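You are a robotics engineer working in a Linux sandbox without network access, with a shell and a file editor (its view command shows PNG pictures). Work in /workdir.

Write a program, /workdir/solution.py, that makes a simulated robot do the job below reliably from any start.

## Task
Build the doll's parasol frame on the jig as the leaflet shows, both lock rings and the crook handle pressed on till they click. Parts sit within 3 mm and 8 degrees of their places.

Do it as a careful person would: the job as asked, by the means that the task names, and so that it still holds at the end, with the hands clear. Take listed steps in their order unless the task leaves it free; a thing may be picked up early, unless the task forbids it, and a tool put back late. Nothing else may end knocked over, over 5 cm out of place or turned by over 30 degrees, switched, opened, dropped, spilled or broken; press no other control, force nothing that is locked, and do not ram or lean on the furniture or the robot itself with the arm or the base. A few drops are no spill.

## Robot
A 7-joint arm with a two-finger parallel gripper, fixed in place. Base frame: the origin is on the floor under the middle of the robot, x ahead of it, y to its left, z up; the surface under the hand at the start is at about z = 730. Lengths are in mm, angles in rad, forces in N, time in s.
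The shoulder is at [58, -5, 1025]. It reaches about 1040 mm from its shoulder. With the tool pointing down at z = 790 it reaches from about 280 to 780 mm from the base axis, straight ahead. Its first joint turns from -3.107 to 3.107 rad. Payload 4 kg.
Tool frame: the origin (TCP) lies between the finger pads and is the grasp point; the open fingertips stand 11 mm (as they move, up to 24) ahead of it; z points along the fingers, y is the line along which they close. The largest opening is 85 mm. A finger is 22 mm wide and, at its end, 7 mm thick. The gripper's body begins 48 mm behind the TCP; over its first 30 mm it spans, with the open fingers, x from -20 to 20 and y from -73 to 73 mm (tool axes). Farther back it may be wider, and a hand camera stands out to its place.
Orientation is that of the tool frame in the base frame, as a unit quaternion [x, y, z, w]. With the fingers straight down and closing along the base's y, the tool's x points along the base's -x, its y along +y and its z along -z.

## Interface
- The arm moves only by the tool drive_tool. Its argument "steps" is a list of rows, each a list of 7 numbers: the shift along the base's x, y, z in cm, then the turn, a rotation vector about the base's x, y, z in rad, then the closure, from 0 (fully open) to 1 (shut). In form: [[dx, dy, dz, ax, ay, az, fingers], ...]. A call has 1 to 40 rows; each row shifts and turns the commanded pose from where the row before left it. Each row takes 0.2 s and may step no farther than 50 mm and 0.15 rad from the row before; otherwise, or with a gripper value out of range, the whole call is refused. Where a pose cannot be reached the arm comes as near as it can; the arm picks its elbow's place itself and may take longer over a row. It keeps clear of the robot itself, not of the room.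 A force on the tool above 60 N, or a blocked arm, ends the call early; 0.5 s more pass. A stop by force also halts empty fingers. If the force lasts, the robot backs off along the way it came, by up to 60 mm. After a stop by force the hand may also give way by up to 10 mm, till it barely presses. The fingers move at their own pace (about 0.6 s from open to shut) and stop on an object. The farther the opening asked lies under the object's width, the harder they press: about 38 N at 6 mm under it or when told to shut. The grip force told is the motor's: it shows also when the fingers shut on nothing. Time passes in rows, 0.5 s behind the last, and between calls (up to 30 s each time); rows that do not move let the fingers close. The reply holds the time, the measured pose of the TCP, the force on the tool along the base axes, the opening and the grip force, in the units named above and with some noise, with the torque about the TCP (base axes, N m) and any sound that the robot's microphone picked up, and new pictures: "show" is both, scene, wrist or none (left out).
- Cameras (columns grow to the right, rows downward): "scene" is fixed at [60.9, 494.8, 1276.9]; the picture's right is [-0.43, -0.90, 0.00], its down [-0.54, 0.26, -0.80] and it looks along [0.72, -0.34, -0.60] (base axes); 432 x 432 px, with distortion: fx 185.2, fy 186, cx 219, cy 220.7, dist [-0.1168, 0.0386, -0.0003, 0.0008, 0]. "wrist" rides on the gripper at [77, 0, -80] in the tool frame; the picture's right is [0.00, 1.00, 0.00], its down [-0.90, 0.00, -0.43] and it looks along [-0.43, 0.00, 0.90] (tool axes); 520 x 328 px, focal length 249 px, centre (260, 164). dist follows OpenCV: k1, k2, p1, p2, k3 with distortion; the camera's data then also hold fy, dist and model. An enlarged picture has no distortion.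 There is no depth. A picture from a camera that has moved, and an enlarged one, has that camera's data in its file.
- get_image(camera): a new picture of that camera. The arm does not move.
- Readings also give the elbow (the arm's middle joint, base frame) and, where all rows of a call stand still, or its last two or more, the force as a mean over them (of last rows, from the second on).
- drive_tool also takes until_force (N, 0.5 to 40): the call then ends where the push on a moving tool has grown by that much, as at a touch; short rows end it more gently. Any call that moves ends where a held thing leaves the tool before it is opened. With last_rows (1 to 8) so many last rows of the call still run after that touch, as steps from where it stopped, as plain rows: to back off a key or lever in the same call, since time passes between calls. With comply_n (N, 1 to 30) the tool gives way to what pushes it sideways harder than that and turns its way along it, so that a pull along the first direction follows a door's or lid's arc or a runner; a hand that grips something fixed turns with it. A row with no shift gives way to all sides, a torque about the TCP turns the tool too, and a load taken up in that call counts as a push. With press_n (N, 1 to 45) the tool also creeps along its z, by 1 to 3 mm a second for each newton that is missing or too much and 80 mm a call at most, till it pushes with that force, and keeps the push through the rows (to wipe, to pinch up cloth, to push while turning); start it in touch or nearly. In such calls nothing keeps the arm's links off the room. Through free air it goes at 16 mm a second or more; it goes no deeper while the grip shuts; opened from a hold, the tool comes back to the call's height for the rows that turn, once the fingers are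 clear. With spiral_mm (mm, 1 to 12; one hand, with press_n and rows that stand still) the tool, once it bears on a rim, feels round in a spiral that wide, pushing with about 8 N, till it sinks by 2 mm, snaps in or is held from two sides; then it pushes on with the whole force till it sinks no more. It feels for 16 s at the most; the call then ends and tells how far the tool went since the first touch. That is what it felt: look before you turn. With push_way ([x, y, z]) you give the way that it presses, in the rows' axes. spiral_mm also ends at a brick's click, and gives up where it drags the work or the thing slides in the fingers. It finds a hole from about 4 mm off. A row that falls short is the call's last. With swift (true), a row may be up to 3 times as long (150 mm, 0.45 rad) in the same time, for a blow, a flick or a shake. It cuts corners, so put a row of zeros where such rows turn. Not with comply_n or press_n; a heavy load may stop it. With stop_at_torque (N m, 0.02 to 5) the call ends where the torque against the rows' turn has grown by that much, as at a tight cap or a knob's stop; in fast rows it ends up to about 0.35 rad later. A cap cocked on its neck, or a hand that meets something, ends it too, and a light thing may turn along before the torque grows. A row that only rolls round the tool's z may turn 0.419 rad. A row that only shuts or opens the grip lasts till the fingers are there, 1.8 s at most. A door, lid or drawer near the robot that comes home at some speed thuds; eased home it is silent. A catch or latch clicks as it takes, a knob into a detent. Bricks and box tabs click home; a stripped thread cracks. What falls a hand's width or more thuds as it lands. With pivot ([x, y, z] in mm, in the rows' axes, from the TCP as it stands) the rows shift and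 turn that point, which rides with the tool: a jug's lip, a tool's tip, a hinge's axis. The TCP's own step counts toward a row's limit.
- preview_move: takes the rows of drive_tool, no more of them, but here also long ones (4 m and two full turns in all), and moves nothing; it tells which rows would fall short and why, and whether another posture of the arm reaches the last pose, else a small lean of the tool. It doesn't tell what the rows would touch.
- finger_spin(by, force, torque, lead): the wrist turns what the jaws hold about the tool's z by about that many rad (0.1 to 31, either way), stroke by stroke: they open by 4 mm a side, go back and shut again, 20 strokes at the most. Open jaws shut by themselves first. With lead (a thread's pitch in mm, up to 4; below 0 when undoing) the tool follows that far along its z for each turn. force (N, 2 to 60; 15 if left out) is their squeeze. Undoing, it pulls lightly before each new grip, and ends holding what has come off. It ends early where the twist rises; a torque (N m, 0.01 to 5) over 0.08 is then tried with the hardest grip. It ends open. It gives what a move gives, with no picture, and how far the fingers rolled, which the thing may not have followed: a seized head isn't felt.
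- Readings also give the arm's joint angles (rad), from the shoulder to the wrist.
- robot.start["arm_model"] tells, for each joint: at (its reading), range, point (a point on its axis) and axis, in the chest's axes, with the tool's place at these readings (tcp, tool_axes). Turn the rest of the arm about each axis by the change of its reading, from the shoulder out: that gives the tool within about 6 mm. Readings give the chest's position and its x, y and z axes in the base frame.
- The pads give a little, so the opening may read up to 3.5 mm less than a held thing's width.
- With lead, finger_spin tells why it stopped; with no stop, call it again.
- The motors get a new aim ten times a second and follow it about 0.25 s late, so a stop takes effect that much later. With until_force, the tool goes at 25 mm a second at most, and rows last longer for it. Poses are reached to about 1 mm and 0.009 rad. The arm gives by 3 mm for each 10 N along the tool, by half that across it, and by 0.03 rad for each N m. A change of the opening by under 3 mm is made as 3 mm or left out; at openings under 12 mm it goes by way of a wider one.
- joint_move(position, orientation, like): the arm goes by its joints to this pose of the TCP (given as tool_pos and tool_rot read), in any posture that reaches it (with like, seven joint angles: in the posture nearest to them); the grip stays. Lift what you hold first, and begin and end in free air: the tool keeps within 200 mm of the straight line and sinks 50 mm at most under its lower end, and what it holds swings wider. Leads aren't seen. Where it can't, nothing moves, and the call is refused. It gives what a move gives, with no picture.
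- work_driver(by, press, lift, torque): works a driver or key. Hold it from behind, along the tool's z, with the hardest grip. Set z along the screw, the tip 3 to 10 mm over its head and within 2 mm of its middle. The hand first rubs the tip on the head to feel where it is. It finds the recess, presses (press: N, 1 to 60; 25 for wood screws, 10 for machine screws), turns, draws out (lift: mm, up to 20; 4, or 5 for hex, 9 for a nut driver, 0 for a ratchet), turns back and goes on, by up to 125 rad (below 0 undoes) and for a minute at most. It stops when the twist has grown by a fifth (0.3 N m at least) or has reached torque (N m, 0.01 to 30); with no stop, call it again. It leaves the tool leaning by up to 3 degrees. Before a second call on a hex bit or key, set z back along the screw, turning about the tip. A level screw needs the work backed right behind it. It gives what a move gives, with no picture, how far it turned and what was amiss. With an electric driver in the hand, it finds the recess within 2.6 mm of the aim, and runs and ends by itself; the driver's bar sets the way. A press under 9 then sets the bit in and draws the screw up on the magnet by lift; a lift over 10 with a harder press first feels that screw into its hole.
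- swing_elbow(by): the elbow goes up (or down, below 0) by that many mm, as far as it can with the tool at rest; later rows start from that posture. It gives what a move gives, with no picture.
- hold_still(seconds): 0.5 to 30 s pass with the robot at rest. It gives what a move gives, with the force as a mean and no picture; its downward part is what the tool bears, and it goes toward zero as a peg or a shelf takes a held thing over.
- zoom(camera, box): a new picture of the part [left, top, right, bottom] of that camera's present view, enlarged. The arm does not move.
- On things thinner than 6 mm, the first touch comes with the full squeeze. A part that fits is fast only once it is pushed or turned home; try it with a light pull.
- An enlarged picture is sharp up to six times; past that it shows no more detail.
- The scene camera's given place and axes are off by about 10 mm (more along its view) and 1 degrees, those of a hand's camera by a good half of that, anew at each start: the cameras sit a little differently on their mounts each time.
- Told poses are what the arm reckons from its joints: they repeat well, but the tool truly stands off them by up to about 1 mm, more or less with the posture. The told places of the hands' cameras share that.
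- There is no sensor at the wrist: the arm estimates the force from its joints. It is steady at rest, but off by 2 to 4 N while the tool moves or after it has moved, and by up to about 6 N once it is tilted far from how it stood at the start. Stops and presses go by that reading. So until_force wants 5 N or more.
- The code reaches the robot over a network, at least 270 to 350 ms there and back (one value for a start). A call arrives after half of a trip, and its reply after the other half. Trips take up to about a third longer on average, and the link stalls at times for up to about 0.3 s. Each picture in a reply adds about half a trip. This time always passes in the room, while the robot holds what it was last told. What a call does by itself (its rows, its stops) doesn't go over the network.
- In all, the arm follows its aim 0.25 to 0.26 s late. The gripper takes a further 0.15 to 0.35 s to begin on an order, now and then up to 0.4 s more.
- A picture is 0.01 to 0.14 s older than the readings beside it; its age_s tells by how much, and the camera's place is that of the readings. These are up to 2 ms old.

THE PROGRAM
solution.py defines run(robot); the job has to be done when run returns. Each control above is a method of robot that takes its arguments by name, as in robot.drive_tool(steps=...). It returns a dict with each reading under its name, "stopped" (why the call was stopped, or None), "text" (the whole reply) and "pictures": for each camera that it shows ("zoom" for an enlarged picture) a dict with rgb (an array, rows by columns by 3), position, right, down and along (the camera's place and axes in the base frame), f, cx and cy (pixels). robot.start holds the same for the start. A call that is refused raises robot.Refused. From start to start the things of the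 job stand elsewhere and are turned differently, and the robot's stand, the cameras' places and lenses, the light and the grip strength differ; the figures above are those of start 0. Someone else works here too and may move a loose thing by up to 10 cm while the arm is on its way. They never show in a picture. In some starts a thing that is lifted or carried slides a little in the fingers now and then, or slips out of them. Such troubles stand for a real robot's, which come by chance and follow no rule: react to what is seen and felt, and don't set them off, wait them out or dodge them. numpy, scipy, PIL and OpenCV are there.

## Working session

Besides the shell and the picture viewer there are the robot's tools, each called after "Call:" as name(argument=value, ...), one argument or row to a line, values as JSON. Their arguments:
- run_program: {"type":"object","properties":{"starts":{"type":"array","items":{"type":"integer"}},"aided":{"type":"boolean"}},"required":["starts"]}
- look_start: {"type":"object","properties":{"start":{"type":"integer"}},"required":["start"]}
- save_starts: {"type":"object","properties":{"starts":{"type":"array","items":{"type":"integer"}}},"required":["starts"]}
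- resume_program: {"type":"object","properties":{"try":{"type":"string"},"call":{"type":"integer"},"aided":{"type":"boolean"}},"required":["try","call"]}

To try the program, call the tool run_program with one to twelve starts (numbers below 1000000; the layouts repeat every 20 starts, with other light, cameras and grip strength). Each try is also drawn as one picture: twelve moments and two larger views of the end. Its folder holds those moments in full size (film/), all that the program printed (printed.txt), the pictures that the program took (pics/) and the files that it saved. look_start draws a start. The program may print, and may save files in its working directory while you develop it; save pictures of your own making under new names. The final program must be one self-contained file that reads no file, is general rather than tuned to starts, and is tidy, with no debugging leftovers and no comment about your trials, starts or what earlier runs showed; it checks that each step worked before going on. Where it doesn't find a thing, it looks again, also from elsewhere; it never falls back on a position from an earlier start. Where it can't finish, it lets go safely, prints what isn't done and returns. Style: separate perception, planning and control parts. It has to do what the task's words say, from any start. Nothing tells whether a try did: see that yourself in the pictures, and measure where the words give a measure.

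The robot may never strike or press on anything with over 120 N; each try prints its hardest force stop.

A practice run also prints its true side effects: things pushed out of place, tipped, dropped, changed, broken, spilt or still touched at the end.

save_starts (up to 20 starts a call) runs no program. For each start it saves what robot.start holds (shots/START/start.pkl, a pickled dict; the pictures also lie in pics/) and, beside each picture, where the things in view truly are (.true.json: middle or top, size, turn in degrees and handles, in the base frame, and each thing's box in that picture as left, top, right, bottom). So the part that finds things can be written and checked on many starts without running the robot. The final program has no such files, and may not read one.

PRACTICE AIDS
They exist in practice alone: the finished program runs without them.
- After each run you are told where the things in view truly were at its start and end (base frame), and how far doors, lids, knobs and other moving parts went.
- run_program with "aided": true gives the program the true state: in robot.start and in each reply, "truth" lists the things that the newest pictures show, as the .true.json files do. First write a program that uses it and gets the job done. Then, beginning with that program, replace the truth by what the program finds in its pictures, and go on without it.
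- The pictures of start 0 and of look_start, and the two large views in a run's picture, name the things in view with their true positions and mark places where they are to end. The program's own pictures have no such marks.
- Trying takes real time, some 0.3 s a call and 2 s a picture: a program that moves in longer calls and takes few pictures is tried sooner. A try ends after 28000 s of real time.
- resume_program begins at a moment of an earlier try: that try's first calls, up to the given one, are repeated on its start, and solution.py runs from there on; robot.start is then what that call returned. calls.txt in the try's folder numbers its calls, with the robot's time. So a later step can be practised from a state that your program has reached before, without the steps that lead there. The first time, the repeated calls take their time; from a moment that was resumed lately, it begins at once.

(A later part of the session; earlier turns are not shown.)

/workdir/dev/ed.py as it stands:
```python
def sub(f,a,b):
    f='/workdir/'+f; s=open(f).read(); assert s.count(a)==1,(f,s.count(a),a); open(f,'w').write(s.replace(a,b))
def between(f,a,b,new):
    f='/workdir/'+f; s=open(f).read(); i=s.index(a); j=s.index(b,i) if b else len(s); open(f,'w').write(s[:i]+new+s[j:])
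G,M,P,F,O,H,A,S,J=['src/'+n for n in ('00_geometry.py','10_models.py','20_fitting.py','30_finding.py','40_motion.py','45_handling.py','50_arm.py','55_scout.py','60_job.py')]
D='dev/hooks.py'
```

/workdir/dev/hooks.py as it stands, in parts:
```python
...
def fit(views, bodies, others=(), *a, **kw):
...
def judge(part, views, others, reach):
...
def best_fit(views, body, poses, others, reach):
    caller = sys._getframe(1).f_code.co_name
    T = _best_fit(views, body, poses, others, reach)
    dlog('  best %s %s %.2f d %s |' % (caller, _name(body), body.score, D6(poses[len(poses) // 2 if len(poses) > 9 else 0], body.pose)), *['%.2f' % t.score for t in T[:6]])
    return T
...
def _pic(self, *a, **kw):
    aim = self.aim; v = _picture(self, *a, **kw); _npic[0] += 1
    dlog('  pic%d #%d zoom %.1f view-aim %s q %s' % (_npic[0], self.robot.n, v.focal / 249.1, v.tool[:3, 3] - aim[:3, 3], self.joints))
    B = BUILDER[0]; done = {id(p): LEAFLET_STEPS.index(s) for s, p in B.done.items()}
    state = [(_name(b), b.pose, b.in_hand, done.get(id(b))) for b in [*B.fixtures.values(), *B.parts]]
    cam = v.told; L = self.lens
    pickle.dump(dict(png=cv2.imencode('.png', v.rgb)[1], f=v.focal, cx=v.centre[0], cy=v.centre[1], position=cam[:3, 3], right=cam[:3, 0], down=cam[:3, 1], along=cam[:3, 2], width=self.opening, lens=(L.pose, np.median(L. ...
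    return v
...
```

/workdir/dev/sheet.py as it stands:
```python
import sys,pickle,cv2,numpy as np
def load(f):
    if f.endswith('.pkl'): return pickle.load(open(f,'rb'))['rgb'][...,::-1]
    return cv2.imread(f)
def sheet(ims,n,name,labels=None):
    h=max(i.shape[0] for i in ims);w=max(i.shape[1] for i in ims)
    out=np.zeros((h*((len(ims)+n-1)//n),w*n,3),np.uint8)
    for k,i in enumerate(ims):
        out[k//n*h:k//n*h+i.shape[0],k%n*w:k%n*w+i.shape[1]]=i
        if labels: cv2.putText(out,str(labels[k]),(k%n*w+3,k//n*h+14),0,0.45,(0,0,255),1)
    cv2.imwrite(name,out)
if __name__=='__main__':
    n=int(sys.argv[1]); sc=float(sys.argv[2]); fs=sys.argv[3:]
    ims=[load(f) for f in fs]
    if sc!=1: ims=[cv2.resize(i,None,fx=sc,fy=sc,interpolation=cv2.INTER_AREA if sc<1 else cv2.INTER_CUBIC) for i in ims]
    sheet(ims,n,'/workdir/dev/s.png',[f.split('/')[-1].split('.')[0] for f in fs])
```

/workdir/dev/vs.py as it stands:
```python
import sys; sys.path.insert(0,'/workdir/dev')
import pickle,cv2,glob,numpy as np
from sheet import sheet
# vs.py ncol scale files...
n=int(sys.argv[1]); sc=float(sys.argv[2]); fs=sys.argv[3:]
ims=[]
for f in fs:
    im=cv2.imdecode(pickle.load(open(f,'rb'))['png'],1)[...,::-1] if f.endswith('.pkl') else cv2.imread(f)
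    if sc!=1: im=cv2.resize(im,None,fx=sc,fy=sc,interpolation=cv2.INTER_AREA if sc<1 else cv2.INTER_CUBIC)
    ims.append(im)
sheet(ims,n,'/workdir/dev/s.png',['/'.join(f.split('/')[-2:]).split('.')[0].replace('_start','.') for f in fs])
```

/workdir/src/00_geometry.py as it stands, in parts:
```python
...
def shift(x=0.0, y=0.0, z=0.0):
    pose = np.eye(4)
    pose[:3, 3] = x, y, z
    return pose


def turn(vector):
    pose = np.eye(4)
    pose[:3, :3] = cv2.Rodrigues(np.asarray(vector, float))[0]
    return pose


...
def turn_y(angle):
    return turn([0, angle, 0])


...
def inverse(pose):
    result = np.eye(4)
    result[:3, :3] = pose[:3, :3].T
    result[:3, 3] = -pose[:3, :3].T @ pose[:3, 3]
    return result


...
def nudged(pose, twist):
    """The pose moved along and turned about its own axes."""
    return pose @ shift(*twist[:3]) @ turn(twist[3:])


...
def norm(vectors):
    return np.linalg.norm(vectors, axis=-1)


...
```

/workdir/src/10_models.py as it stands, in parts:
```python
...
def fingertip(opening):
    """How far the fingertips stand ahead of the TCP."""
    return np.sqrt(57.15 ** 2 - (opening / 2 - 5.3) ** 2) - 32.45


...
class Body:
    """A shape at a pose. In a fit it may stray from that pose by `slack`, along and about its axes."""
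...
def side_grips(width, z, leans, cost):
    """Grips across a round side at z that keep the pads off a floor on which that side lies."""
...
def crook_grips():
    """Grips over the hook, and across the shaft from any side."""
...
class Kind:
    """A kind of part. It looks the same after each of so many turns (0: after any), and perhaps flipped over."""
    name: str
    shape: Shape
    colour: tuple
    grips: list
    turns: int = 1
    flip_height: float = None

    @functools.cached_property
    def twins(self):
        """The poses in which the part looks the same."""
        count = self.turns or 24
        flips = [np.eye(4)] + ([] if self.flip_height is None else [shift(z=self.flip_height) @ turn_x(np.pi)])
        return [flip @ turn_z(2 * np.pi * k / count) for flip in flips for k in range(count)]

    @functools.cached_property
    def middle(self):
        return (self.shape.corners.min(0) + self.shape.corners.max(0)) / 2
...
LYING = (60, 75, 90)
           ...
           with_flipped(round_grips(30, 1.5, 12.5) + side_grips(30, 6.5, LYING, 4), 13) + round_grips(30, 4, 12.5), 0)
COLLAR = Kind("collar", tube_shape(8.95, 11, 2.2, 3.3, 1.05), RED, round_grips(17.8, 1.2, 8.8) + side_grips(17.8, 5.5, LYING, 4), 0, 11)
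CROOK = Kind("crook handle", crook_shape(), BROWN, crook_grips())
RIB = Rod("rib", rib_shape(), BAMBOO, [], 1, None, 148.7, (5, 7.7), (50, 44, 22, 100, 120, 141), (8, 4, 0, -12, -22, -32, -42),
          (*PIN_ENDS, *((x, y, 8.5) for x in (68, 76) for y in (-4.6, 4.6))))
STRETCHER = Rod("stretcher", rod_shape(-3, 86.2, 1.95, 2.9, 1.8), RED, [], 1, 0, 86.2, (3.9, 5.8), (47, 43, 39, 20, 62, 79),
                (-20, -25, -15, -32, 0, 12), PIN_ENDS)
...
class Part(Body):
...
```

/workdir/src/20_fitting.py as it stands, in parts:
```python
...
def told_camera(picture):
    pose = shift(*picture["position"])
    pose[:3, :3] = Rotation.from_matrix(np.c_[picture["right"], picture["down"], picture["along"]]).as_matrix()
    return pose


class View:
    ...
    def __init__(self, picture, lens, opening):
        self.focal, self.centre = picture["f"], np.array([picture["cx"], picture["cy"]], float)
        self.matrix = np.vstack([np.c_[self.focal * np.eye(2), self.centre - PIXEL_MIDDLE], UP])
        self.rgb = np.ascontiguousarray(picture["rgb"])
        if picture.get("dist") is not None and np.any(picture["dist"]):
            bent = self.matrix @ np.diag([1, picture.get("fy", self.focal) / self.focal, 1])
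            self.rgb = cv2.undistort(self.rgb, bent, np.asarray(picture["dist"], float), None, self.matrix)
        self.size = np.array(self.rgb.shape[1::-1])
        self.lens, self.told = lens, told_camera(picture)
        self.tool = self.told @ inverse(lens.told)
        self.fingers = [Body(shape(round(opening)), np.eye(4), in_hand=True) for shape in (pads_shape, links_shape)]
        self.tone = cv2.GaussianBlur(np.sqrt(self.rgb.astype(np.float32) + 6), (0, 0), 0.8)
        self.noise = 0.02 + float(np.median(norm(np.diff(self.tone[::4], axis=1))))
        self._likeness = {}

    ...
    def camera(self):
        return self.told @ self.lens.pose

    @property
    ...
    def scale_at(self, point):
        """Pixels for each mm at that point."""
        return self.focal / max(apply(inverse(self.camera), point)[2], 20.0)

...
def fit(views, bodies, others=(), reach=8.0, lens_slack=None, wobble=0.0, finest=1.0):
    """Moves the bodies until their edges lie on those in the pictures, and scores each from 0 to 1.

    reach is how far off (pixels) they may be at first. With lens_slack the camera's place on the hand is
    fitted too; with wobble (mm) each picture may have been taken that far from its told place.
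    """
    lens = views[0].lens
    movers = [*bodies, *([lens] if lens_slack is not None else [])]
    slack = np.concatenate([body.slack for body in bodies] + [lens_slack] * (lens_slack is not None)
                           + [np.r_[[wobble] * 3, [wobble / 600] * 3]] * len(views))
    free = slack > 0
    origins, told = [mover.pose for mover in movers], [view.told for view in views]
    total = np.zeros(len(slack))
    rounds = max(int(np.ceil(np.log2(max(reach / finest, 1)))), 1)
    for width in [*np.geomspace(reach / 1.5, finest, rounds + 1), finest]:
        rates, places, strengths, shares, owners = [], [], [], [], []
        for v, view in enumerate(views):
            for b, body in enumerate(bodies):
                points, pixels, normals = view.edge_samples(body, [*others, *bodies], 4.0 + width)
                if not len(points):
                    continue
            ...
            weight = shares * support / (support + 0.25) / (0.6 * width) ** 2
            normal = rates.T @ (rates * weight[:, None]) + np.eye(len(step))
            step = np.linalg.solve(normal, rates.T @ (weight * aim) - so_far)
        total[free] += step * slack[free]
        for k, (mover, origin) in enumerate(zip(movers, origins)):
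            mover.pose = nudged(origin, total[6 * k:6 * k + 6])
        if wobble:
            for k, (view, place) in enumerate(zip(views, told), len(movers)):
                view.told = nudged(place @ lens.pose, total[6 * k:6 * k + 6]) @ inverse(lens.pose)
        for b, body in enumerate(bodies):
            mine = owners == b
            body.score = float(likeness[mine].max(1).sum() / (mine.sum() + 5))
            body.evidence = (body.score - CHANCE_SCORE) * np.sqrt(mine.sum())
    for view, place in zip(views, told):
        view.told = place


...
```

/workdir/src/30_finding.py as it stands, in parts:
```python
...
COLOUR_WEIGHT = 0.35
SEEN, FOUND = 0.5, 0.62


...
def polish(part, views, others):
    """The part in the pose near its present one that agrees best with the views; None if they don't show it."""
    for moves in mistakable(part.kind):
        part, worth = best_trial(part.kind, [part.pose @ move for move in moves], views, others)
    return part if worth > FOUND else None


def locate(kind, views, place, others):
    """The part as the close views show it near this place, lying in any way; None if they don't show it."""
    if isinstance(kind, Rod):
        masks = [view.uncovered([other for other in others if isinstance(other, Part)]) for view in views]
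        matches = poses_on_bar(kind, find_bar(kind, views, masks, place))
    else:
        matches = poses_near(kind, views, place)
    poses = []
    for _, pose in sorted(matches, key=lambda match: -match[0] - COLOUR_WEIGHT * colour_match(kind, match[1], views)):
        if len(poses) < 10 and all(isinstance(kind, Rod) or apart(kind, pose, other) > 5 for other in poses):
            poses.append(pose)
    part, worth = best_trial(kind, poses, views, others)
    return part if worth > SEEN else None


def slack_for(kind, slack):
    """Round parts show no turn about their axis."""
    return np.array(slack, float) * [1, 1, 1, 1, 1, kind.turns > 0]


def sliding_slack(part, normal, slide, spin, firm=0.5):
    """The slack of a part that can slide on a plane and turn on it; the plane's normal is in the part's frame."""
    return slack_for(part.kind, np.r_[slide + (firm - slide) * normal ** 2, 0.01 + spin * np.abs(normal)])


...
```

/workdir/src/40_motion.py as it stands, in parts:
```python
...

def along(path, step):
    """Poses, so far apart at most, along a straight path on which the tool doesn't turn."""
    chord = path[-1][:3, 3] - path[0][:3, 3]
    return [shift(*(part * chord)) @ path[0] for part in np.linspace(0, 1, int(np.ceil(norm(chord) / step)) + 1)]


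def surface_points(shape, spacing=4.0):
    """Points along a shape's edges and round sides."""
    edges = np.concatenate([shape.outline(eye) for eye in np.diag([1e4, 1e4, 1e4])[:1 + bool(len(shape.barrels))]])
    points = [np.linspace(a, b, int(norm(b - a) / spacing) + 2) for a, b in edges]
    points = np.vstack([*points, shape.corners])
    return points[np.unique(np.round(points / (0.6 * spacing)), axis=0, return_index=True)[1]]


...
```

```bash
cd /workdir && sed -n '/^fit27/,/^fit37/p' runs/022_start6/log.txt | grep -v "^  pic\|best" | grep -v "drive_tool[0-9]* up[0-9-]* pos" | sed 's/  */ /g; s/\[ /[/g; s/the force on the tool changed by as much as was asked//' | cut -c1-160; sed -n '/8 sleeve/,/9 runner/p' runs/022_start15/log.txt | grep -v "^  pic\|best" | grep -v "drive_tool[0-9]* up[0-9-]* pos" | sed 's/  */ /g; s/\[ /[/g; s/the force on the tool changed by as much as was asked//' | cut -c1-160
```

```text
fit27 take rib worth 1.23 edge 0.91 d [1.32 -0.63 0.25 -0.4 -0.31 -0.01]
 #120 314.9s drive_tool2 up0 pos [670.7 488.7 819. ] F [2.1 1.1 -1.1] w 16.7 
 #121 317.6s drive_tool9 up-5 {'until_force': 8.0} pos [670. 488.4 781.3] F [1.8 0.6 -0.3] w 16.7 
 #122 319.0s drive_tool1 up0 pos [670.1 488.3 781.6] F [1.9 0.5 -0.1] w 4.8 
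 #123 321.2s drive_tool6 up38 pos [670.5 488.8 819.1] F [2.6 0.3 -0.8] w 4.8 
 #124 326.9s drive_tool23 up1 pos [508.3 174. 822.2] F [0.4 1.2 0.6] w 4.8 
fit28 sight rib 0.89 d [-0. -0.02 0.04 -0.12 -0.08 0.01] jig 0.72 d [-0.37 0.05 0.61 0. 0. 0. ]
 in hand off grip [0.2 -0.01 0.13 -0.41 -0.56 -0.17]
 #126 329.2s drive_tool2 up0 pos [508.5 174.3 822.2] F [0.6 1.1 0.5] w 4.8 
 #127 332.7s drive_tool12 up-5 {'until_force': 8.0} pos [508.3 174. 800.3] F [0.4 0.4 -0.1] w 4.8 stopped in row 12:  
<< lower ended 2.7 []
 #128 334.4s drive_tool4 up19 pos [509.4 173.2 819.2] F [0.4 -0.7 -1.3] w 4.8 
 #129 335.8s drive_tool2 up-0 pos [509.2 173.2 819. ] F [0.4 -0.6 -1.4] w 4.8 
fit29 sight rib 0.86 d [0. 0.04 0.02 -0.04 -0.22 -0.02] jig 0.72 d [-0.35 0.11 0.57 0. 0. 0. ]
 in hand off grip [0.19 -0.29 0.22 -0.49 -1.18 -0.01]
 #131 338.1s drive_tool2 up0 pos [509.7 173.6 818.8] F [1. -0.2 -1.4] w 4.8 
 #132 341.4s drive_tool14 up-5 {'until_force': 8.0} pos [509.4 173.5 800.3] F [1. -0.1 1. ] w 4.8 stopped in row 12:  
<< lower ended 3.8 []
 #133 343.1s drive_tool4 up18 pos [508.7 173.6 818.2] F [0.2 -1.1 -0.9] w 4.8 
 #134 344.4s drive_tool2 up-0 pos [508.6 173.7 818.2] F [-0.1 -0.8 -1.3] w 4.8 
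fit30 sight rib 0.89 d [-0.01 -0.02 0.02 0.04 -0.05 0.01] jig 0.72 d [-0.4 -0.22 0.77 0. 0. 0. ]
 in hand off grip [0.16 -0.29 0.27 -0.47 -1.43 -0.02]
 #136 346.8s drive_tool2 up0 pos [508. 172.7 817.2] F [0.3 -0.6 -0.9] w 4.8 
 #137 349.7s drive_tool13 up-5 {'until_force': 8.0} pos [508.1 173.4 802.3] F [0.8 -1. 1.5] w 4.8 stopped in row 10:  
<< lower ended 6.0 []
 #138 351.3s drive_tool4 up16 pos [508.1 172.2 817.6] F [0.8 -0.8 -0.8] w 4.8 
 #139 352.7s drive_tool2 up-0 pos [508.4 173.1 817.4] F [0.9 -0.6 -0.2] w 4.8 
fit31 sight rib 0.88 d [0.04 0.45 0.06 -0.12 0.17 -0.19] jig 0.73 d [-0.32 -0.11 0.68 0. 0. 0. ]
 in hand off grip [0.04 0.41 0.29 -0.7 -0.71 -0.5 ]
 #141 355.1s drive_tool2 up0 pos [509.2 174.1 817.6] F [1.2 -0.9 -0.4] w 4.8 
 #142 358.2s drive_tool12 up-5 {'until_force': 8.0} pos [509.8 174.2 800.7] F [1.7 -0.7 2. ] w 4.8 stopped in row 11:  
<< lower ended 3.4 []
 #143 360.1s drive_tool4 up19 pos [508.7 175.1 819.4] F [0.4 0.1 -1.6] w 4.8 
 #144 361.4s drive_tool2 up-0 pos [508.6 173.1 818.8] F [0.6 0.2 -1.6] w 4.8 
fit32 sight rib 0.90 d [-0. -0.24 -0.01 0.06 -0.09 0.1 ] jig 0.72 d [-0.31 -0.16 0.73 0. 0. 0. ]
 in hand off grip [0.12 -0.08 0.33 -0.57 -1.1 -0.16]
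 #146 363.7s drive_tool2 up0 pos [507.9 174.1 818.8] F [0.9 0. -1.5] w 4.8 
 #147 367.2s drive_tool13 up-5 {'until_force': 8.0} pos [508.1 174.5 800. ] F [1.4 -0.7 0.2] w 4.8 stopped in row 13:  
<< lower ended 3.3 []
 #148 368.8s drive_tool4 up19 pos [507.3 173.7 818.9] F [0.6 -0.7 -1. ] w 4.8 
 #149 371.3s swing_elbow {'by': 300} pos [507.2 174. 818.9] F [1.1 0.5 -1. ] w 4.8 out of reach, approached as far as the arm can: row 1
 #150 372.6s drive_tool2 up-0 pos [508. 173.3 817.4] F [1.2 0.5 -0.8] w 4.8 
fit33 sight rib 0.89 d [0. -0.07 0.01 0.02 -0.04 0.03] jig 0.74 d [-0.57 0.05 0.7 0. 0. 0. ]
 in hand off grip [0.21 -0.29 0.36 -0.52 -1.31 -0.04]
 #152 374.9s drive_tool2 up0 pos [509.5 173.5 817.6] F [1.8 0.2 -0.8] w 4.8 
 #153 378.3s drive_tool13 up-5 {'until_force': 8.0} pos [509.8 173.4 800.1] F [1.2 0.2 0. ] w 4.8 stopped in row 13:  
<< lower ended 3.8 []
 #154 379.9s drive_tool4 up18 pos [510.1 173. 818. ] F [0.9 0.3 -0.7] w 4.8 
>> set_down 
 #155 385.9s drive_tool23 up-0 pos [641.5 355.7 802.8] F [0.6 0.9 -0.5] w 4.8 
fit34 sight rib 0.82 d [0.08 0.18 -0.03 -0.04 0.41 -0.07] jig 0.86 d [1.19 0.16 0.16 0. 0. 0. ]
 in hand off grip [0.41 -0.17 0.11 -0.31 0.65 -0.04]
 #157 388.3s drive_tool2 up0 pos [641.4 355.8 802.8] F [1.1 0.5 -0.3] w 4.8 
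 #158 390.8s drive_tool8 up-5 {'until_force': 8.0} pos [642. 355.4 781.2] F [1.1 0.6 3.7] w 4.8 
<< lower ended 0.4 []
>> release at [554. 373. 756.] up [0. 0. 1.] tool z [0.38 -0.07 -0.92]
 #159 392.0s drive_tool2 up2 pos [642. 355.4 781.3] F [2. 1.2 0.7] w 4.8 
 #160 393.5s drive_tool1 up0 pos [642. 355.3 781.2] F [2. 0.9 0. ] w 16.7 
 #161 395.5s drive_tool5 up38 pos [641.6 355.6 819.6] F [2.1 1.6 -0.7] w 16.7 
!! put: the rib wouldn't go into its place
PRINT Setback: the rib wouldn't go into its place
>> recover 
 #162 397.4s drive_tool5 up30 pos [641.6 355.8 849.3] F [1.6 1.6 -0.2] w 16.7 
>> advance ========== 5 rib
>> take rib at [625. 359. 760.] up [0. 0. 1.] w 5.0 at [54. 0. 18.] z [-0.14 -0. -0.99] cost 0.0 waycost 0.6
 #163 400.5s swing_elbow {'by': 300} pos [641.7 355.8 849.7] F [1.8 0.5 -0.8] w 16.7 out of reach, approached as far as the arm can: row 1
 #164 403.4s drive_tool6 up-3 pos [606.6 363. 811. ] F [1.3 -0.3 -1. ] w 16.7 
fit35 take rib worth 1.17 edge 0.85 d [-0.24 -0.68 0.11 -0.39 -0.21 0.13]
 #166 405.3s drive_tool2 up1 pos [606.1 363. 811.5] F [1.3 0.2 -1. ] w 16.7 
 #167 408.0s drive_tool9 up-5 {'until_force': 8.0} pos [606.1 362.8 774.2] F [1.2 0.1 -1.1] w 16.7 
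 #168 409.5s drive_tool1 up0 pos [606.2 362.9 774.3] F [1. 0.1 -1. ] w 4.8 
 #169 411.6s drive_tool6 up38 pos [606.6 363.2 812.8] F [0.1 0. -1.4] w 4.8 
 #170 417.3s drive_tool23 up2 pos [540.3 155.5 814.8] F [1.6 -0.4 -1.2] w 4.8 
fit36 sight rib 0.82 d [0.19 -0.07 0.06 -0.22 0.08 0.03] jig 0.74 d [-0.07 -0.01 0.31 0. 0. 0. ]
 in hand off grip [0.35 -0.18 0.25 -0.9 -0.6 -0.07]
 #172 419.5s drive_tool2 up0 pos [540.8 155.7 814.5] F [0.9 0.4 -1.1] w 4.8 
 #173 423.2s drive_tool14 up-5 {'until_force': 8.0} pos [540.9 155.9 791. ] F [1.4 0. 2.5] w 4.8 
<< lower ended -0.8 []
>> release at [587. 128. 774.] up [-0.01 -0. 1. ] tool z [0.13 -0.09 -0.99]
 #174 424.5s drive_tool2 up2 pos [540.6 155.8 791.8] F [1.3 0.7 -0.3] w 4.8 
 #175 426.0s drive_tool1 up0 pos [540.8 155.9 792. ] F [1.3 0.6 -0.4] w 16.7 
 #176 427.8s drive_tool5 up38 pos [540.9 156.1 830.2] F [1.3 -0.8 -1.5] w 16.7 
fit37 check_place rib worth 1.05 edge 0.81 d [0.81 -0.63 1.02 -0.4 0.03 0.48]
>> advance ========== 8 sleeve
>> take sleeve at [533. 288. 753.] up [0. 0. 1.] w 17.6 at [7. 0. 30.] z [-0.62 -0. -0.79] cost 1.3 waycost 0.2
 #191 495.4s drive_tool19 up128 pos [529.8 294.9 810. ] F [0.9 0.9 -1.8] w 30.1 
fit61 take sleeve worth 1.09 edge 0.76 d [0.57 -0.52 1.19 -0. 0.41 0. ]
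 #193 497.7s drive_tool2 up1 pos [530.1 296.4 810.6] F [1. -0.4 -3.5] w 30.1 
 #194 500.3s drive_tool9 up-5 {'until_force': 8.0} pos [529.9 295.8 773.6] F [1.6 2.1 -0.7] w 30.1 
 #195 501.8s drive_tool1 up0 pos [529.8 295.9 773.8] F [1.7 2.1 -0.6] w 17.3 
 #196 503.9s drive_tool6 up38 pos [529.3 296. 812.1] F [0.9 0.3 -2.3] w 17.3 
 #197 511.0s drive_tool20 up156 pos [333.6 440.8 968.1] F [1.6 0.5 -2.5] w 17.3 
fit62 sight sleeve 0.76 d [-0.02 -0. 0.01 -0.01 0.1 -0. ] jig 0.53 d [-0.08 0.26 0.18 0. 0. 0. ]
 in hand off grip [0.07 0.06 -0.42 -0.15 4.16 0. ]
>> set_down 
 #199 518.2s drive_tool20 up0 pos [125.6 470.4 785.8] F [2.1 -0.1 -1.1] w 17.3 
fit63 sight sleeve 0.72 d [0.01 -0. 0. -0.01 0.01 -0. ] jig 0.85 d [0.38 0.22 0.63 0. 0. 0. ]
 in hand off grip [0.19 0.06 -0.36 -0.2 4.36 0. ]
 #201 520.6s drive_tool2 up0 pos [125.8 471.5 786.1] F [2.1 0.1 -1.3] w 17.3 
 #202 523.4s drive_tool10 up-5 {'until_force': 8.0} pos [125.6 471.3 761.5] F [1. 0.8 4.5] w 17.3 
<< lower ended 0.5 ['heard: snap']
>> release at [130. 470. 730.] up [0. 0. 1.] tool z [0.55 -0. -0.83]
 #203 524.7s drive_tool2 up3 pos [125.6 471.3 761.6] F [1.3 1.8 0.4] w 17.3 
 #204 526.1s drive_tool1 up0 pos [125.6 471.3 761.6] F [1.2 1.7 0.2] w 29.2 
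 #205 528.0s drive_tool5 up38 pos [124.9 471. 799.9] F [0.2 0.8 -2.5] w 29.2 
!! put: the sleeve wouldn't go into its place
PRINT Setback: the sleeve wouldn't go into its place
>> recover 
 #206 529.9s drive_tool5 up30 pos [125.7 471.1 830.3] F [-0.1 0.4 -1.2] w 29.2 
>> advance ========== 8 sleeve
>> take sleeve at [130. 470. 741.] up [0. 0. 1.] w 17.6 at [7. 0. 30.] z [-0.62 -0. -0.79] cost 1.3 waycost 0.2
 #207 536.4s drive_tool3 up-8 pos [122.9 470.9 798.3] F [0.4 0.4 -1.2] w 29.2 
fit64 take sleeve worth 1.10 edge 0.77 d [0.13 -0.47 1.1 0.04 0.46 -0. ]
 #209 538.4s drive_tool2 up1 pos [122.4 471. 799.4] F [0.2 0.2 -1.4] w 29.2 
 #210 541.0s drive_tool9 up-5 {'until_force': 8.0} pos [122.5 470.9 761.8] F [-1. 0. 0.4] w 29.2 
 #211 542.5s drive_tool1 up0 pos [122.6 470.9 761.9] F [-1.1 0. 0.5] w 17.3 
 #212 544.5s drive_tool6 up38 pos [122.5 470.9 800.4] F [-1.3 0.6 -2.8] w 17.3 
 #213 551.6s drive_tool20 up168 pos [334.6 440.5 967.3] F [0.3 -0.5 -1.7] w 17.3 
fit65 sight sleeve 0.73 d [-0.04 0.01 -0.01 0.03 -0.01 0. ] jig 0.50 d [0.61 0.52 0.01 0. 0. 0. ]
 in hand off grip [-0.23 0.08 -1.12 0.05 -0.18 0. ]
 #215 554.0s drive_tool2 up0 pos [334.2 440.8 967.5] F [0.7 -0.2 -1.8] w 17.3 
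 #216 562.6s drive_tool39 up-5 {'until_force': 8.0} pos [333.4 441.4 819.6] F [-1.9 0.3 4.3] w 17.3 
<< lower ended 0.3 []
>> release at [341. 438. 788.] up [0. 0. 1.] tool z [0.6 -0.16 -0.79]
 #217 563.9s drive_tool2 up2 pos [333.5 441.4 819.7] F [-1.3 1. 1. ] w 17.3 
 #218 565.4s drive_tool1 up0 pos [334.1 440.8 819.7] F [2.4 1.6 -1.1] w 29.2 
 #219 567.2s drive_tool5 up38 pos [334. 441. 858.4] F [1.7 1.3 -3. ] w 29.2 
fit66 check_place sleeve worth 1.08 edge 0.75 d [1.69 -0.26 1.45 0.03 0.77 0. ]
<< advance cpu 8.2
>> advance ========== 9 runner
```

```bash
cd /workdir && for s in 0 1 2 7 10 17; do grep -h "until_force': [234][0-9]" runs/022_start$s/log.txt | sed 's/  */ /g; s/\[ /[/g; s/the force on the tool changed by as much as was asked//; s/pos \[[^]]* \([0-9.]*\) *\]/z \1/' | cut -c1-130; done; grep -h "heard" runs/022_start*/log.txt | grep "^  #" | grep -v "until_force': [234][0-9]" | sed 's/  */ /g; s/\[ /[/g; s/the force on the tool changed by as much as was asked//' | cut -c1-200
```

```text
 #164 416.5s drive_tool12 up1 {'until_force': 27} z 800.9 F [-5.5 -1.9 27.3] w 49.5 heard: snap
 #483 1120.2s drive_tool12 up1 {'until_force': 27} z 847.8 F [-6.1 -1.1 27.8] w 50.2 heard: snap
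 #527 1216.6s drive_tool12 up1 {'until_force': 27} z 970.8 F [-0.6 -2.9 1.7] w 13.2 stopped in row 12:  heard: snap
 #180 490.2s drive_tool12 up1 {'until_force': 27} z 800.4 F [-5.6 -3.2 22.8] w 49.6 heard: snap
 #316 818.5s drive_tool12 up1 {'until_force': 27} z 847.3 F [-4.9 -2.7 22.6] w 49.6 heard: snap
 #360 918.0s drive_tool12 up1 {'until_force': 27} z 971.5 F [-4.7 -4.4 22.4] w 13.1 heard: snap
 #174 426.2s drive_tool12 up1 {'until_force': 27} z  F [-5.7 -4.3 29.3] w 49.9 heard: snap
 #383 892.5s drive_tool12 up1 {'until_force': 27} z 849.5 F [-5.8 -2.4 27.7] w 49.9 heard: snap
 #427 989.7s drive_tool12 up1 {'until_force': 27} z  F [-6.8 -0.8 24.9] w 13.1 heard: snap
 #162 414.5s drive_tool12 up1 {'until_force': 27} z 801.8 F [-6.1 -4.9 25.2] w 50.0 heard: snap
 #358 905.1s drive_tool12 up1 {'until_force': 27} z 848.7 F [-7.5 -3.2 25.2] w 50.0 heard: snap
 #403 1006.1s drive_tool12 up1 {'until_force': 27} z 970.5 F [-4.1 -3. 22.8] w 13.3 heard: snap
 #195 515.1s drive_tool12 up1 {'until_force': 27} z 800.2 F [-6.5 -1.5 26.4] w 50.0 heard: snap
 #328 830.4s drive_tool12 up1 {'until_force': 27} z 846.5 F [-8. -1.2 25.2] w 50.0 heard: snap
 #395 993.3s drive_tool12 up1 {'until_force': 27} z 970.6 F [-4.8 -4.2 23.8] w 13.1 heard: snap
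 #159 401.7s drive_tool12 up1 {'until_force': 27} z 800.6 F [-5.1 -4.5 26.1] w 49.6 heard: snap
 #371 914.0s drive_tool12 up1 {'until_force': 27} z 848.2 F [-3.6 -5.6 26.1] w 50.0 heard: snap
 #415 1012.3s drive_tool12 up1 {'until_force': 27} z 971.1 F [-1. -0.1 1.1] w 13.2 stopped in row 12:  heard: snap
 #52 166.6s drive_tool22 up157 pos [419.4 423.6 978.3] F [-1.5 1. -0.2] w 0.0 stopped in row 22: the held thing left the tool heard: thud
 #157 388.7s drive_tool26 up209 pos [419.6 331.4 1021.3] F [-0.1 -1.3 3.2] w 35.3 stopped in row 16: the held thing left the tool heard: thud
```

```bash
cd /workdir && cat dev/devlib.py; grep -n "lock ring FOUND\|PRINT" runs/022_start15/log.txt | cut -c1-150 | head -8; ls runs/022_start15 | grep polish_lock | head -4; cat dev/p2.py | head -70
```

```text
import sys,glob,pickle,json,os,time
sys.path.insert(0,'/workdir/dev')
from sheet import sheet
for _f in sorted(glob.glob('/workdir/src/*.py')):
    exec(compile(open(_f).read(),_f,'exec'),globals())
np.set_printoptions(precision=2,suppress=True,linewidth=170)
def overlay(v,bodies,others=(),scale=1,spacing=4,gamma=0.75,crop=None):
    im=(255*(v.rgb[...,::-1]/255.)**gamma).astype(np.uint8)
    im=cv2.resize(im,None,fx=scale,fy=scale,interpolation=cv2.INTER_CUBIC); allpx=[]
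    for b in bodies:
        pts,px,n=v.edge_samples(b,[*bodies,*others],spacing)
        if not len(pts): continue
        allpx.append(px)
        w,s=v.steps(px,n,3); ok=(s*np.exp(-0.5*w**2)).max(1)>0.3
        for p,o in zip(px,ok):
            q=np.round((p+0.5)*scale-0.5).astype(int)
            im[max(q[1],0):q[1]+1+(scale>1),max(q[0],0):q[0]+1+(scale>1)]=(0,255,0) if o else (255,0,255)
    if crop and allpx:
        c=(np.vstack(allpx).min(0)+np.vstack(allpx).max(0))/2*scale; h=np.array(crop)//2
        c=np.clip(c,h,np.maximum(np.array(im.shape[1::-1])-h,h)).astype(int); im=im[c[1]-h[1]:c[1]+h[1],c[0]-h[0]:c[0]+h[0]]
    return im
SH={f.name:f.shape for f in FIXTURES}
KI={k.name.replace(' ',''):k for k in (NOTCH,RUNNER,RING,SLEEVE,CUP,COLLAR,CROOK,RIB,STRETCHER)}
def raw_pic(run,n):
    d=pickle.load(open(glob.glob('/workdir/runs/%s/v%03d.pkl'%(run,n))[0],'rb')); d['rgb']=cv2.imdecode(d['png'],1); return d
_TONE={}
def lens_of(run,d):
    L=Lens()
    if 'lens' in d: L.pose,L.told_places,L.table_tone=d['lens'][0],[d['lens'][1]],d['lens'][2]
    else: L.pose,L.told_places=inverse(NOMINAL_MOUNT)@d['mount'],[np.zeros(6)]
    if L.table_tone is None:
        if run not in _TONE:
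            L.balance([View(raw_pic(run,k),L,85) for k in range(1,8) if glob.glob('/workdir/runs/%s/v%03d.pkl'%(run,k))]); _TONE[run]=L.table_tone
        L.table_tone=_TONE[run]
    return L
def load_pic(run,n,lens=None):
    """view and the world as believed when it was taken"""
    d=raw_pic(run,n); v=View(d,lens or lens_of(run,d),d['width']); v.raw=d
    W=[Body(SH[a],p) if a in SH else Part(KI[a].shape,p,in_hand=h,kind=KI[a]) for a,p,h,pl in d['state']]
    return v,W
def D6(a,b): return twist_between(a,b)*[1,1,1,57.3,57.3,57.3]
259:PRINT Setback: the arm stopped on its way: stopped in row 16: the held thing left the tool; the commanded pose is now the measured one
282:fit49 locate lock ring FOUND mid [392.87 357.69 751.76] up [-0. -0.  1.] cpu 2.5 | 0.99/0.75/0* 0.99/0.75/0 0.99/0.75/0 0.98/0.76/0 0.98/0.76/0 0.
285:fit50 polish lock ring FOUND mid [392.77 357.7  751.8 ] up [-0. -0.  1.] moved 0 cpu 2.2 | 1.01/0.75 rival
353:PRINT Setback: the sleeve wouldn't go into its place
572:PRINT Setback: the lock ring lies where it can't be gripped
592:fit104 locate lock ring FOUND mid [392.53 357.58 751.87] up [0.   0.01 1.  ] cpu 2.3 | 1.03/0.73/0* 1.02/0.73/0 1.02/0.73/0 1.02/0.73/0 1.02/0.73/
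596:fit105 polish lock ring FOUND mid [392.68 357.82 751.7 ] up [0.01 0.   1.  ] moved 0 cpu 2.2 | 0.96/0.66 rival
613:PRINT Setback: the lock ring lies where it can't be gripped
f050a_polish_lockring.jpg
f050b_polish_lockring.jpg
f050c_polish_lockring.jpg
f105a_polish_lockring.jpg
# offline planning test: sequence of regrasps from assorted lies
from devlib import *
run='021_start3'
v,W=load_pic(run,100); L=v.lens
chart=Chart([load_pic(run,k,L)[0] for k in range(1,12)],*WORKSPACE)
def world(n):
    v,W=load_pic(run,n,L); fx={f:next(b for b in W if b.shape is f.shape) for f in FIXTURES}; return W,fx
q=np.array([0.4,0.9,0,0.9,0,1.3,1.5])
def chain(kind,pose,step,n):
    W,fx=world(n); W=[b for b in W if not b.in_hand and getattr(b,'kind',None) is not kind]
    goals=[fx[JIG].pose@step.place@turn_z(k*SIXTH)@t for k in range(step.directions) for t in kind.twins]; out=[]
    for k in range(4):
        part=Part(kind.shape,pose,kind=kind); t=time.process_time()
        pk=Pickup(part,W,q); way=pk.way_to(goals,step.height,lambda g:g.settled is None)
        if way: out.append('GOAL z%s c%.1f (%.0fs)'%(way.grip.pose[:3,2].round(1),way.grip.cost+way.cost,time.process_time()-t)); break
        for i,(poses,suits) in enumerate(resting_places(kind,chart,fx,W)):
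            way=pk.way_to(poses,REST_HEIGHT,suits)
            if way: break
        else: out.append('STUCK (%.0fs)'%(time.process_time()-t)); break
        lv=way_to_leave(poses,REST_HEIGHT,way.grip,pk.others,way.joints); pose=lv.pose
        out.append('set%d up%s (%.0fs)'%(i,pose[2,:3].round(1),time.process_time()-t))
        # settle
        mid=apply(pose,kind.middle); z=pose[2,2]
        if isinstance(kind,Rod):
            roll=np.arctan2(-pose[2,1],pose[2,2]); 
            if abs(wrap(roll,np.pi/2))>0.1:
                tgt=0 if abs(roll)<0.9 else np.pi if (abs(roll)>2.3 and kind is STRETCHER) else np.sign(roll)*np.pi/2
                low=apply(pose,kind.shape.corners)[:,2].min(); low=742 if low>738 else 730
                pose=shift(mid[0],mid[1],low)@kind.resting(turn_z(yaw_of(pose))@turn_x(tgt))
        elif kind is CROOK: pose=shift(mid[0],mid[1],730)@kind.resting(swing(pose[:3,1]*np.sign(pose[2,1]),UP)@pose)
        elif abs(z)>0.3: pose=shift(mid[0],mid[1],730)@kind.resting(swing(pose[:3,2]*np.sign(z),UP)@pose)
        elif kind in (NOTCH,RUNNER): pose=shift(mid[0],mid[1],730)@kind.resting(turn(np.cross(UP,pose[:3,2])*0.45*(kind is RUNNER))@pose)
        else: pose=shift(mid[0],mid[1],730)@kind.resting(pose)
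    return out
S={s.kind:s for s in LEAFLET_STEPS[::-1]}
if __name__=='__main__':
  for name in sys.argv[1:]:
    kind=KI[name]; n={'notch':12,'rib':20,'lockring':60,'sleeve':66,'runner':69,'stretcher':73,'tipcup':96,'collar':99,'crookhandle':103}[name]
    atts={'crookhandle':[turn_x(np.pi/2),turn_x(-np.pi/2),turn_x(np.pi/2)@turn_z(-0.45)],'rib':[turn_x(a*DEG) for a in (0,90,-100,180,80)],'stretcher':[turn_x(a*DEG) for a in (0,90,30)]}.get(name,[turn_x(a*DEG) for a in (90,116,150,180)])
    for att in atts:
        for yaw,place in ((0.3,(420,150)),(2.6,(300,250))):
            pose=level_pose([*place,730],yaw)@kind.resting(att)
            print(name,pose[2,:3].round(2),'yaw',yaw,' -> '.join(chain(kind,pose,S[kind],n)),flush=True)
```

```bash
cd /workdir && r=runs/022_start15; python3 dev/vs.py 3 0.9 $r/f105a_polish_lockring.jpg $r/f105b_polish_lockring.jpg $r/f105c_polish_lockring.jpg; for f in runs/019_*/log.txt runs/02[012]_*/log.txt; do grep -B4 "held thing left" $f | grep "^  #" | tail -4 | sed 's/  */ /g; s/\[ /[/g; s/the held thing left the tool//' | cut -c1-110 | sed "s|^|${f:5:11} |"; done
```

```text
019_start0/  #129 297.9s drive_tool9 {'until_force': 8.0} pos [547.9 512.8 772.4] F [1.2 0.2 1.2] w 16.8 
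019_start0/  #130 299.3s drive_tool1 pos [548.1 512.8 772.8] F [1.2 0.3 1.3] w 5.0 
019_start0/  #131 301.3s drive_tool6 pos [548.5 513. 811.2] F [0.6 -0.3 -2.9] w 5.0 
019_start0/  #132 304.3s drive_tool34 pos [509.4 468. 971.7] F [0.5 1.5 -0.6] w 0.0 stopped in row 7: ; the commanded pose
019_start10  #127 290.2s drive_tool9 {'until_force': 8.0} pos [561.5 407.4 773.6] F [1.2 1.2 -2. ] w 16.7 
019_start10  #128 291.7s drive_tool1 pos [561.6 407.4 773.9] F [1.2 0.9 -2. ] w 5.1 
019_start10  #129 293.8s drive_tool6 pos [561. 407.6 812.1] F [0.4 0.2 -1.4] w 4.8 
019_start10  #130 296.6s drive_tool22 pos [534.1 327.9 813. ] F [1.1 0. -0.9] w 0.0 stopped in row 9: ; the commanded pose
019_start3/  #160 353.5s drive_tool9 {'until_force': 8.0} pos [156.7 730.2 774.9] F [-2.2 1.4 -0.1] w 16.7 
019_start3/  #161 355.0s drive_tool1 pos [156.6 730.2 774.8] F [-2.2 1.3 -0.2] w 4.9 
019_start3/  #162 357.0s drive_tool6 pos [156.7 729.5 813.6] F [-1.6 1.3 -0.7] w 4.9 
019_start3/  #163 358.9s drive_tool4 pos [239.8 670.5 801.1] F [-2.2 0.6 -0.7] w 0.0 stopped in row 4: ; the commanded pos
021_start3/  #383 933.3s drive_tool2 up-0 pos [674.5 318.1 837.4] F [-1.1 0.9 -1.1] w 24.8 
021_start3/  #384 935.9s drive_tool9 up-5 {'until_force': 8.0} pos [674.5 317.5 799.7] F [-0.3 1.3 -0.8] w 24.8 
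021_start3/  #385 937.4s drive_tool1 up0 pos [674.8 317.7 799.8] F [0.3 1.8 -1.3] w 13.1 
021_start3/  #386 939.5s drive_tool6 up38 pos [675.3 317.5 838. ] F [-1.9 -0.6 -1.2] w 0.0 stopped in row 6:  
022_start1/  #49 156.7s drive_tool9 up-5 {'until_force': 8.0} pos [507.3 146.6 783.6] F [-1.4 -1.6 1.4] w 33.6 
022_start1/  #50 158.2s drive_tool1 up0 pos [507.3 146.7 783.9] F [-1.3 -1.5 1.6] w 20.8 
022_start1/  #51 160.3s drive_tool6 up38 pos [508.3 146.9 821.7] F [0.3 -0.1 -0.2] w 20.8 
022_start1/  #52 166.6s drive_tool22 up157 pos [419.4 423.6 978.3] F [-1.5 1. -0.2] w 0.0 stopped in row 22:  heard: thud
022_start10  #92 246.6s drive_tool2 up-0 pos [568.3 474.6 810.3] F [0.3 -0.1 -2.3] w 16.7 
022_start10  #93 249.3s drive_tool9 up-5 {'until_force': 8.0} pos [568.5 474.9 773.6] F [-0.4 0.3 -0.4] w 16.7 
022_start10  #94 250.9s drive_tool1 up0 pos [568.6 475. 773.8] F [-0.4 0.4 -0.3] w 4.8 
022_start10  #95 252.8s drive_tool6 up38 pos [568.4 474.8 808.7] F [1.2 -0.8 -2.8] w 0.0 stopped in row 6:  
022_start15  #154 378.0s drive_tool9 up-5 {'until_force': 8.0} pos [488.2 235.7 773.3] F [-1.1 0.2 4.2] w 62.5 
022_start15  #155 380.1s drive_tool1 up0 pos [488.3 235.7 773.6] F [-1. 0.2 4.2] w 49.7 
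022_start15  #156 382.2s drive_tool6 up38 pos [487.9 236.1 812.2] F [-1.3 1.6 1.6] w 49.7 
022_start15  #157 388.7s drive_tool26 up209 pos [419.6 331.4 1021.3] F [-0.1 -1.3 3.2] w 35.3 stopped in row 16:  heard: t
```

View /workdir/dev/s.png

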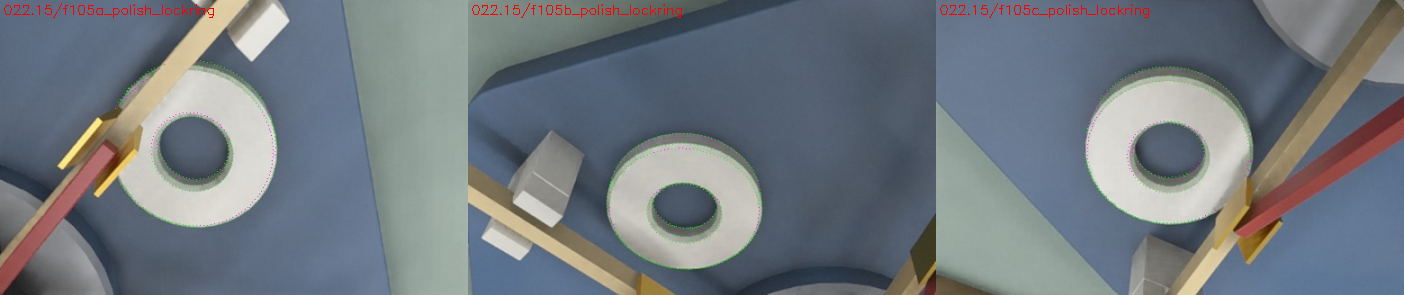

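```bash
cd /workdir && cp -r src dev/src_022 && cd dev && cat > /tmp/e.py <<'E'
from ed import *
# ---- models: per-kind threshold
sub(M,'''    """A kind of part. It looks the same after each of so many turns (0: after any), and perhaps flipped over."""''',
'''    """A kind of part. It looks the same after each of so many turns (0: after any), and perhaps flipped over.
    A view of it agrees with its model by `agreement` at least; see judge."""''')
sub(M,'''    flip_height: float = None

''','''    flip_height: float = None
    agreement: float = 0.68

''')
sub(M,'''side_grips(17.8, 5.5, LYING, 4), 0, 11)''','''side_grips(17.8, 5.5, LYING, 4), 0, 11, 0.6)''')
sub(M,'''BROWN, crook_grips())''','''BROWN, crook_grips(), agreement=0.6)''')
sub(M,'''[], 1, None, 148.7,''','''[], 1, None, 0.72, 148.7,''')
sub(M,'''[], 1, 0, 86.2,''','''[], 1, 0, 0.72, 86.2,''')
# ---- fitting: keep wobble
sub(P,'''        self.lens, self.told = lens, told_camera(picture)
        self.tool = self.told @ inverse(lens.told)
''','''        self.lens, self.tool = lens, told_camera(picture) @ inverse(lens.told)
        self.mount = lens.told
''')
sub(P,'''        return self.told @ self.lens.pose
''','''        return self.tool @ self.mount @ self.lens.pose
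''')
sub(P,'''with wobble (mm) each picture may have been taken that far from its told place.''','''with wobble (mm) so is each picture's place, which may be about that far from the told one.''')
sub(P,'''    origins, told = [mover.pose for mover in movers], [view.told for view in views]
''','''    origins, told = [mover.pose for mover in movers], [view.tool @ view.mount for view in views]
''')
sub(P,'''                view.told = nudged(place @ lens.pose, total[6 * k:6 * k + 6]) @ inverse(lens.pose)
''','''                view.tool = nudged(place @ lens.pose, total[6 * k:6 * k + 6]) @ inverse(view.mount @ lens.pose)
''')
sub(P,'''    for view, place in zip(views, told):
        view.told = place
''','')
sub(D,"cam = v.told; L","cam = v.tool @ v.mount; L")
# ---- finding
sub(F,"SEEN, FOUND = 0.5, 0.62\n","FIXTURE_SCORE = 0.45\n")
sub(F,"    return part if worth > FOUND else None","    return part if worth > part.kind.agreement else None")
sub(F,"    return part if worth > SEEN else None","    return part if worth > 0.7 * kind.agreement else None")
sub(F,'''def slack_for(kind, slack):''','''def follow_up(part, view, others):
    """Fits a part that may have slid a little on what it lies on. Tells whether the view shows it."""
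    slack = sliding_slack(part, part.pose[2, :3], 2, 0.07)
    slides = (0, 5, -5, 10, -10) if isinstance(part.kind, Rod) else (0,)
    trials = [Part(part.shape, part.pose @ shift(slide), slack, kind=part.kind) for slide in slides]
    worths = [judge(trial, [view], [other for other in others if other is not part], 3) for trial in trials]
    best = np.argmax(worths - 0.004 * np.abs(slides))
    part.pose = trials[best].pose
    return worths[best] > part.kind.agreement


def follow_in_hand(part, view, others, width):
    """Fits a held part that may have slid or turned between the pads."""
    scale, across = view.scale_at(view.tool[:3, 3]), part.pose[1, :3]
    spin = slack_for(part.kind, (0, 0, 0, 0, 0, 0 if isinstance(part.kind, Rod) else 0.1))
    part.slack = sliding_slack(part, across, 0.5, 0.005, 0.3) + spin
    loose, pads = sliding_slack(part, across, 4, 0.15) + spin, shift(z=fingertip(width) - 4)

    def slid(moves):
        return [shift(x, 0, z) @ pads @ turn_y(angle) @ inverse(pads) @ part.pose for x, z, angle in moves]

    near = slid([(0, 0, 0), (4, 0, 0), (-4, 0, 0), (0, 5, 0), (0, -4, 0)]), loose
    if part.kind is STRETCHER:  # The camera looks at its thin side, where only a slide along it shows well.
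        near = [part.pose @ shift(x) for x in (0, 4, -4, 8, -8)], part.slack + (1.5, 0, 0, 0, 0, 0)
    far = slid(itertools.product((-8, 0, 8), (0, 5, 10), (-0.35, -0.17, 0, 0.17, 0.35))), loose
    moved = Body(part.shape, part.pose, in_hand=True)
    for poses, moved.slack in (near, far):
        if moved.score < 0.45:
            best_fit([view], moved, poses, others, 2.5 * scale)
    fit([view], [part], others, 0.8 * scale)
    if moved.score > part.score + 0.05:
        part.pose = moved.pose


def slack_for(kind, slack):''')
# ---- motion: polylines
between(O,'def along(path, step):','def surface_points','''def along(path, step):
    """Poses, so far apart at most, along a path of straight pieces on which the tool doesn't turn."""
    poses = [path[0]]
    for start, end in zip(path, path[1:]):
        chord = end[:3, 3] - start[:3, 3]
        poses += [shift(*(part * chord)) @ start for part in np.linspace(0, 1, int(np.ceil(norm(chord) / step)) + 1)[1:]]
    return poses


''')
E
python3 /tmp/e.py 2>&1 || PYTHONPATH=. python3 /tmp/e.py; grep -n "told\b" ../src/*.py hooks.py devlib.py resume.py | grep -v "lens.told\|L.told" | cut -c1-150
```

```text
Traceback (most recent call last):
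  File "/tmp/e.py", line 1, in <module>
    from ed import *
ModuleNotFoundError: No module named 'ed'
../src/20_fitting.py:16:    """The hand's camera: its told place on the tool, how it truly stands off that, and the table's tone in it."""
../src/20_fitting.py:24:    def told(self):
../src/20_fitting.py:183:    fitted too; with wobble (mm) so is each picture's place, which may be about that far from the told one.
../src/20_fitting.py:190:    origins, told = [mover.pose for mover in movers], [view.tool @ view.mount for view in views]
../src/20_fitting.py:229:            for k, (view, place) in enumerate(zip(views, told), len(movers)):
hooks.py:102:            if not hasattr(e, 'told'): e.told = dlog('!! %s: %s' % (name, e))
```

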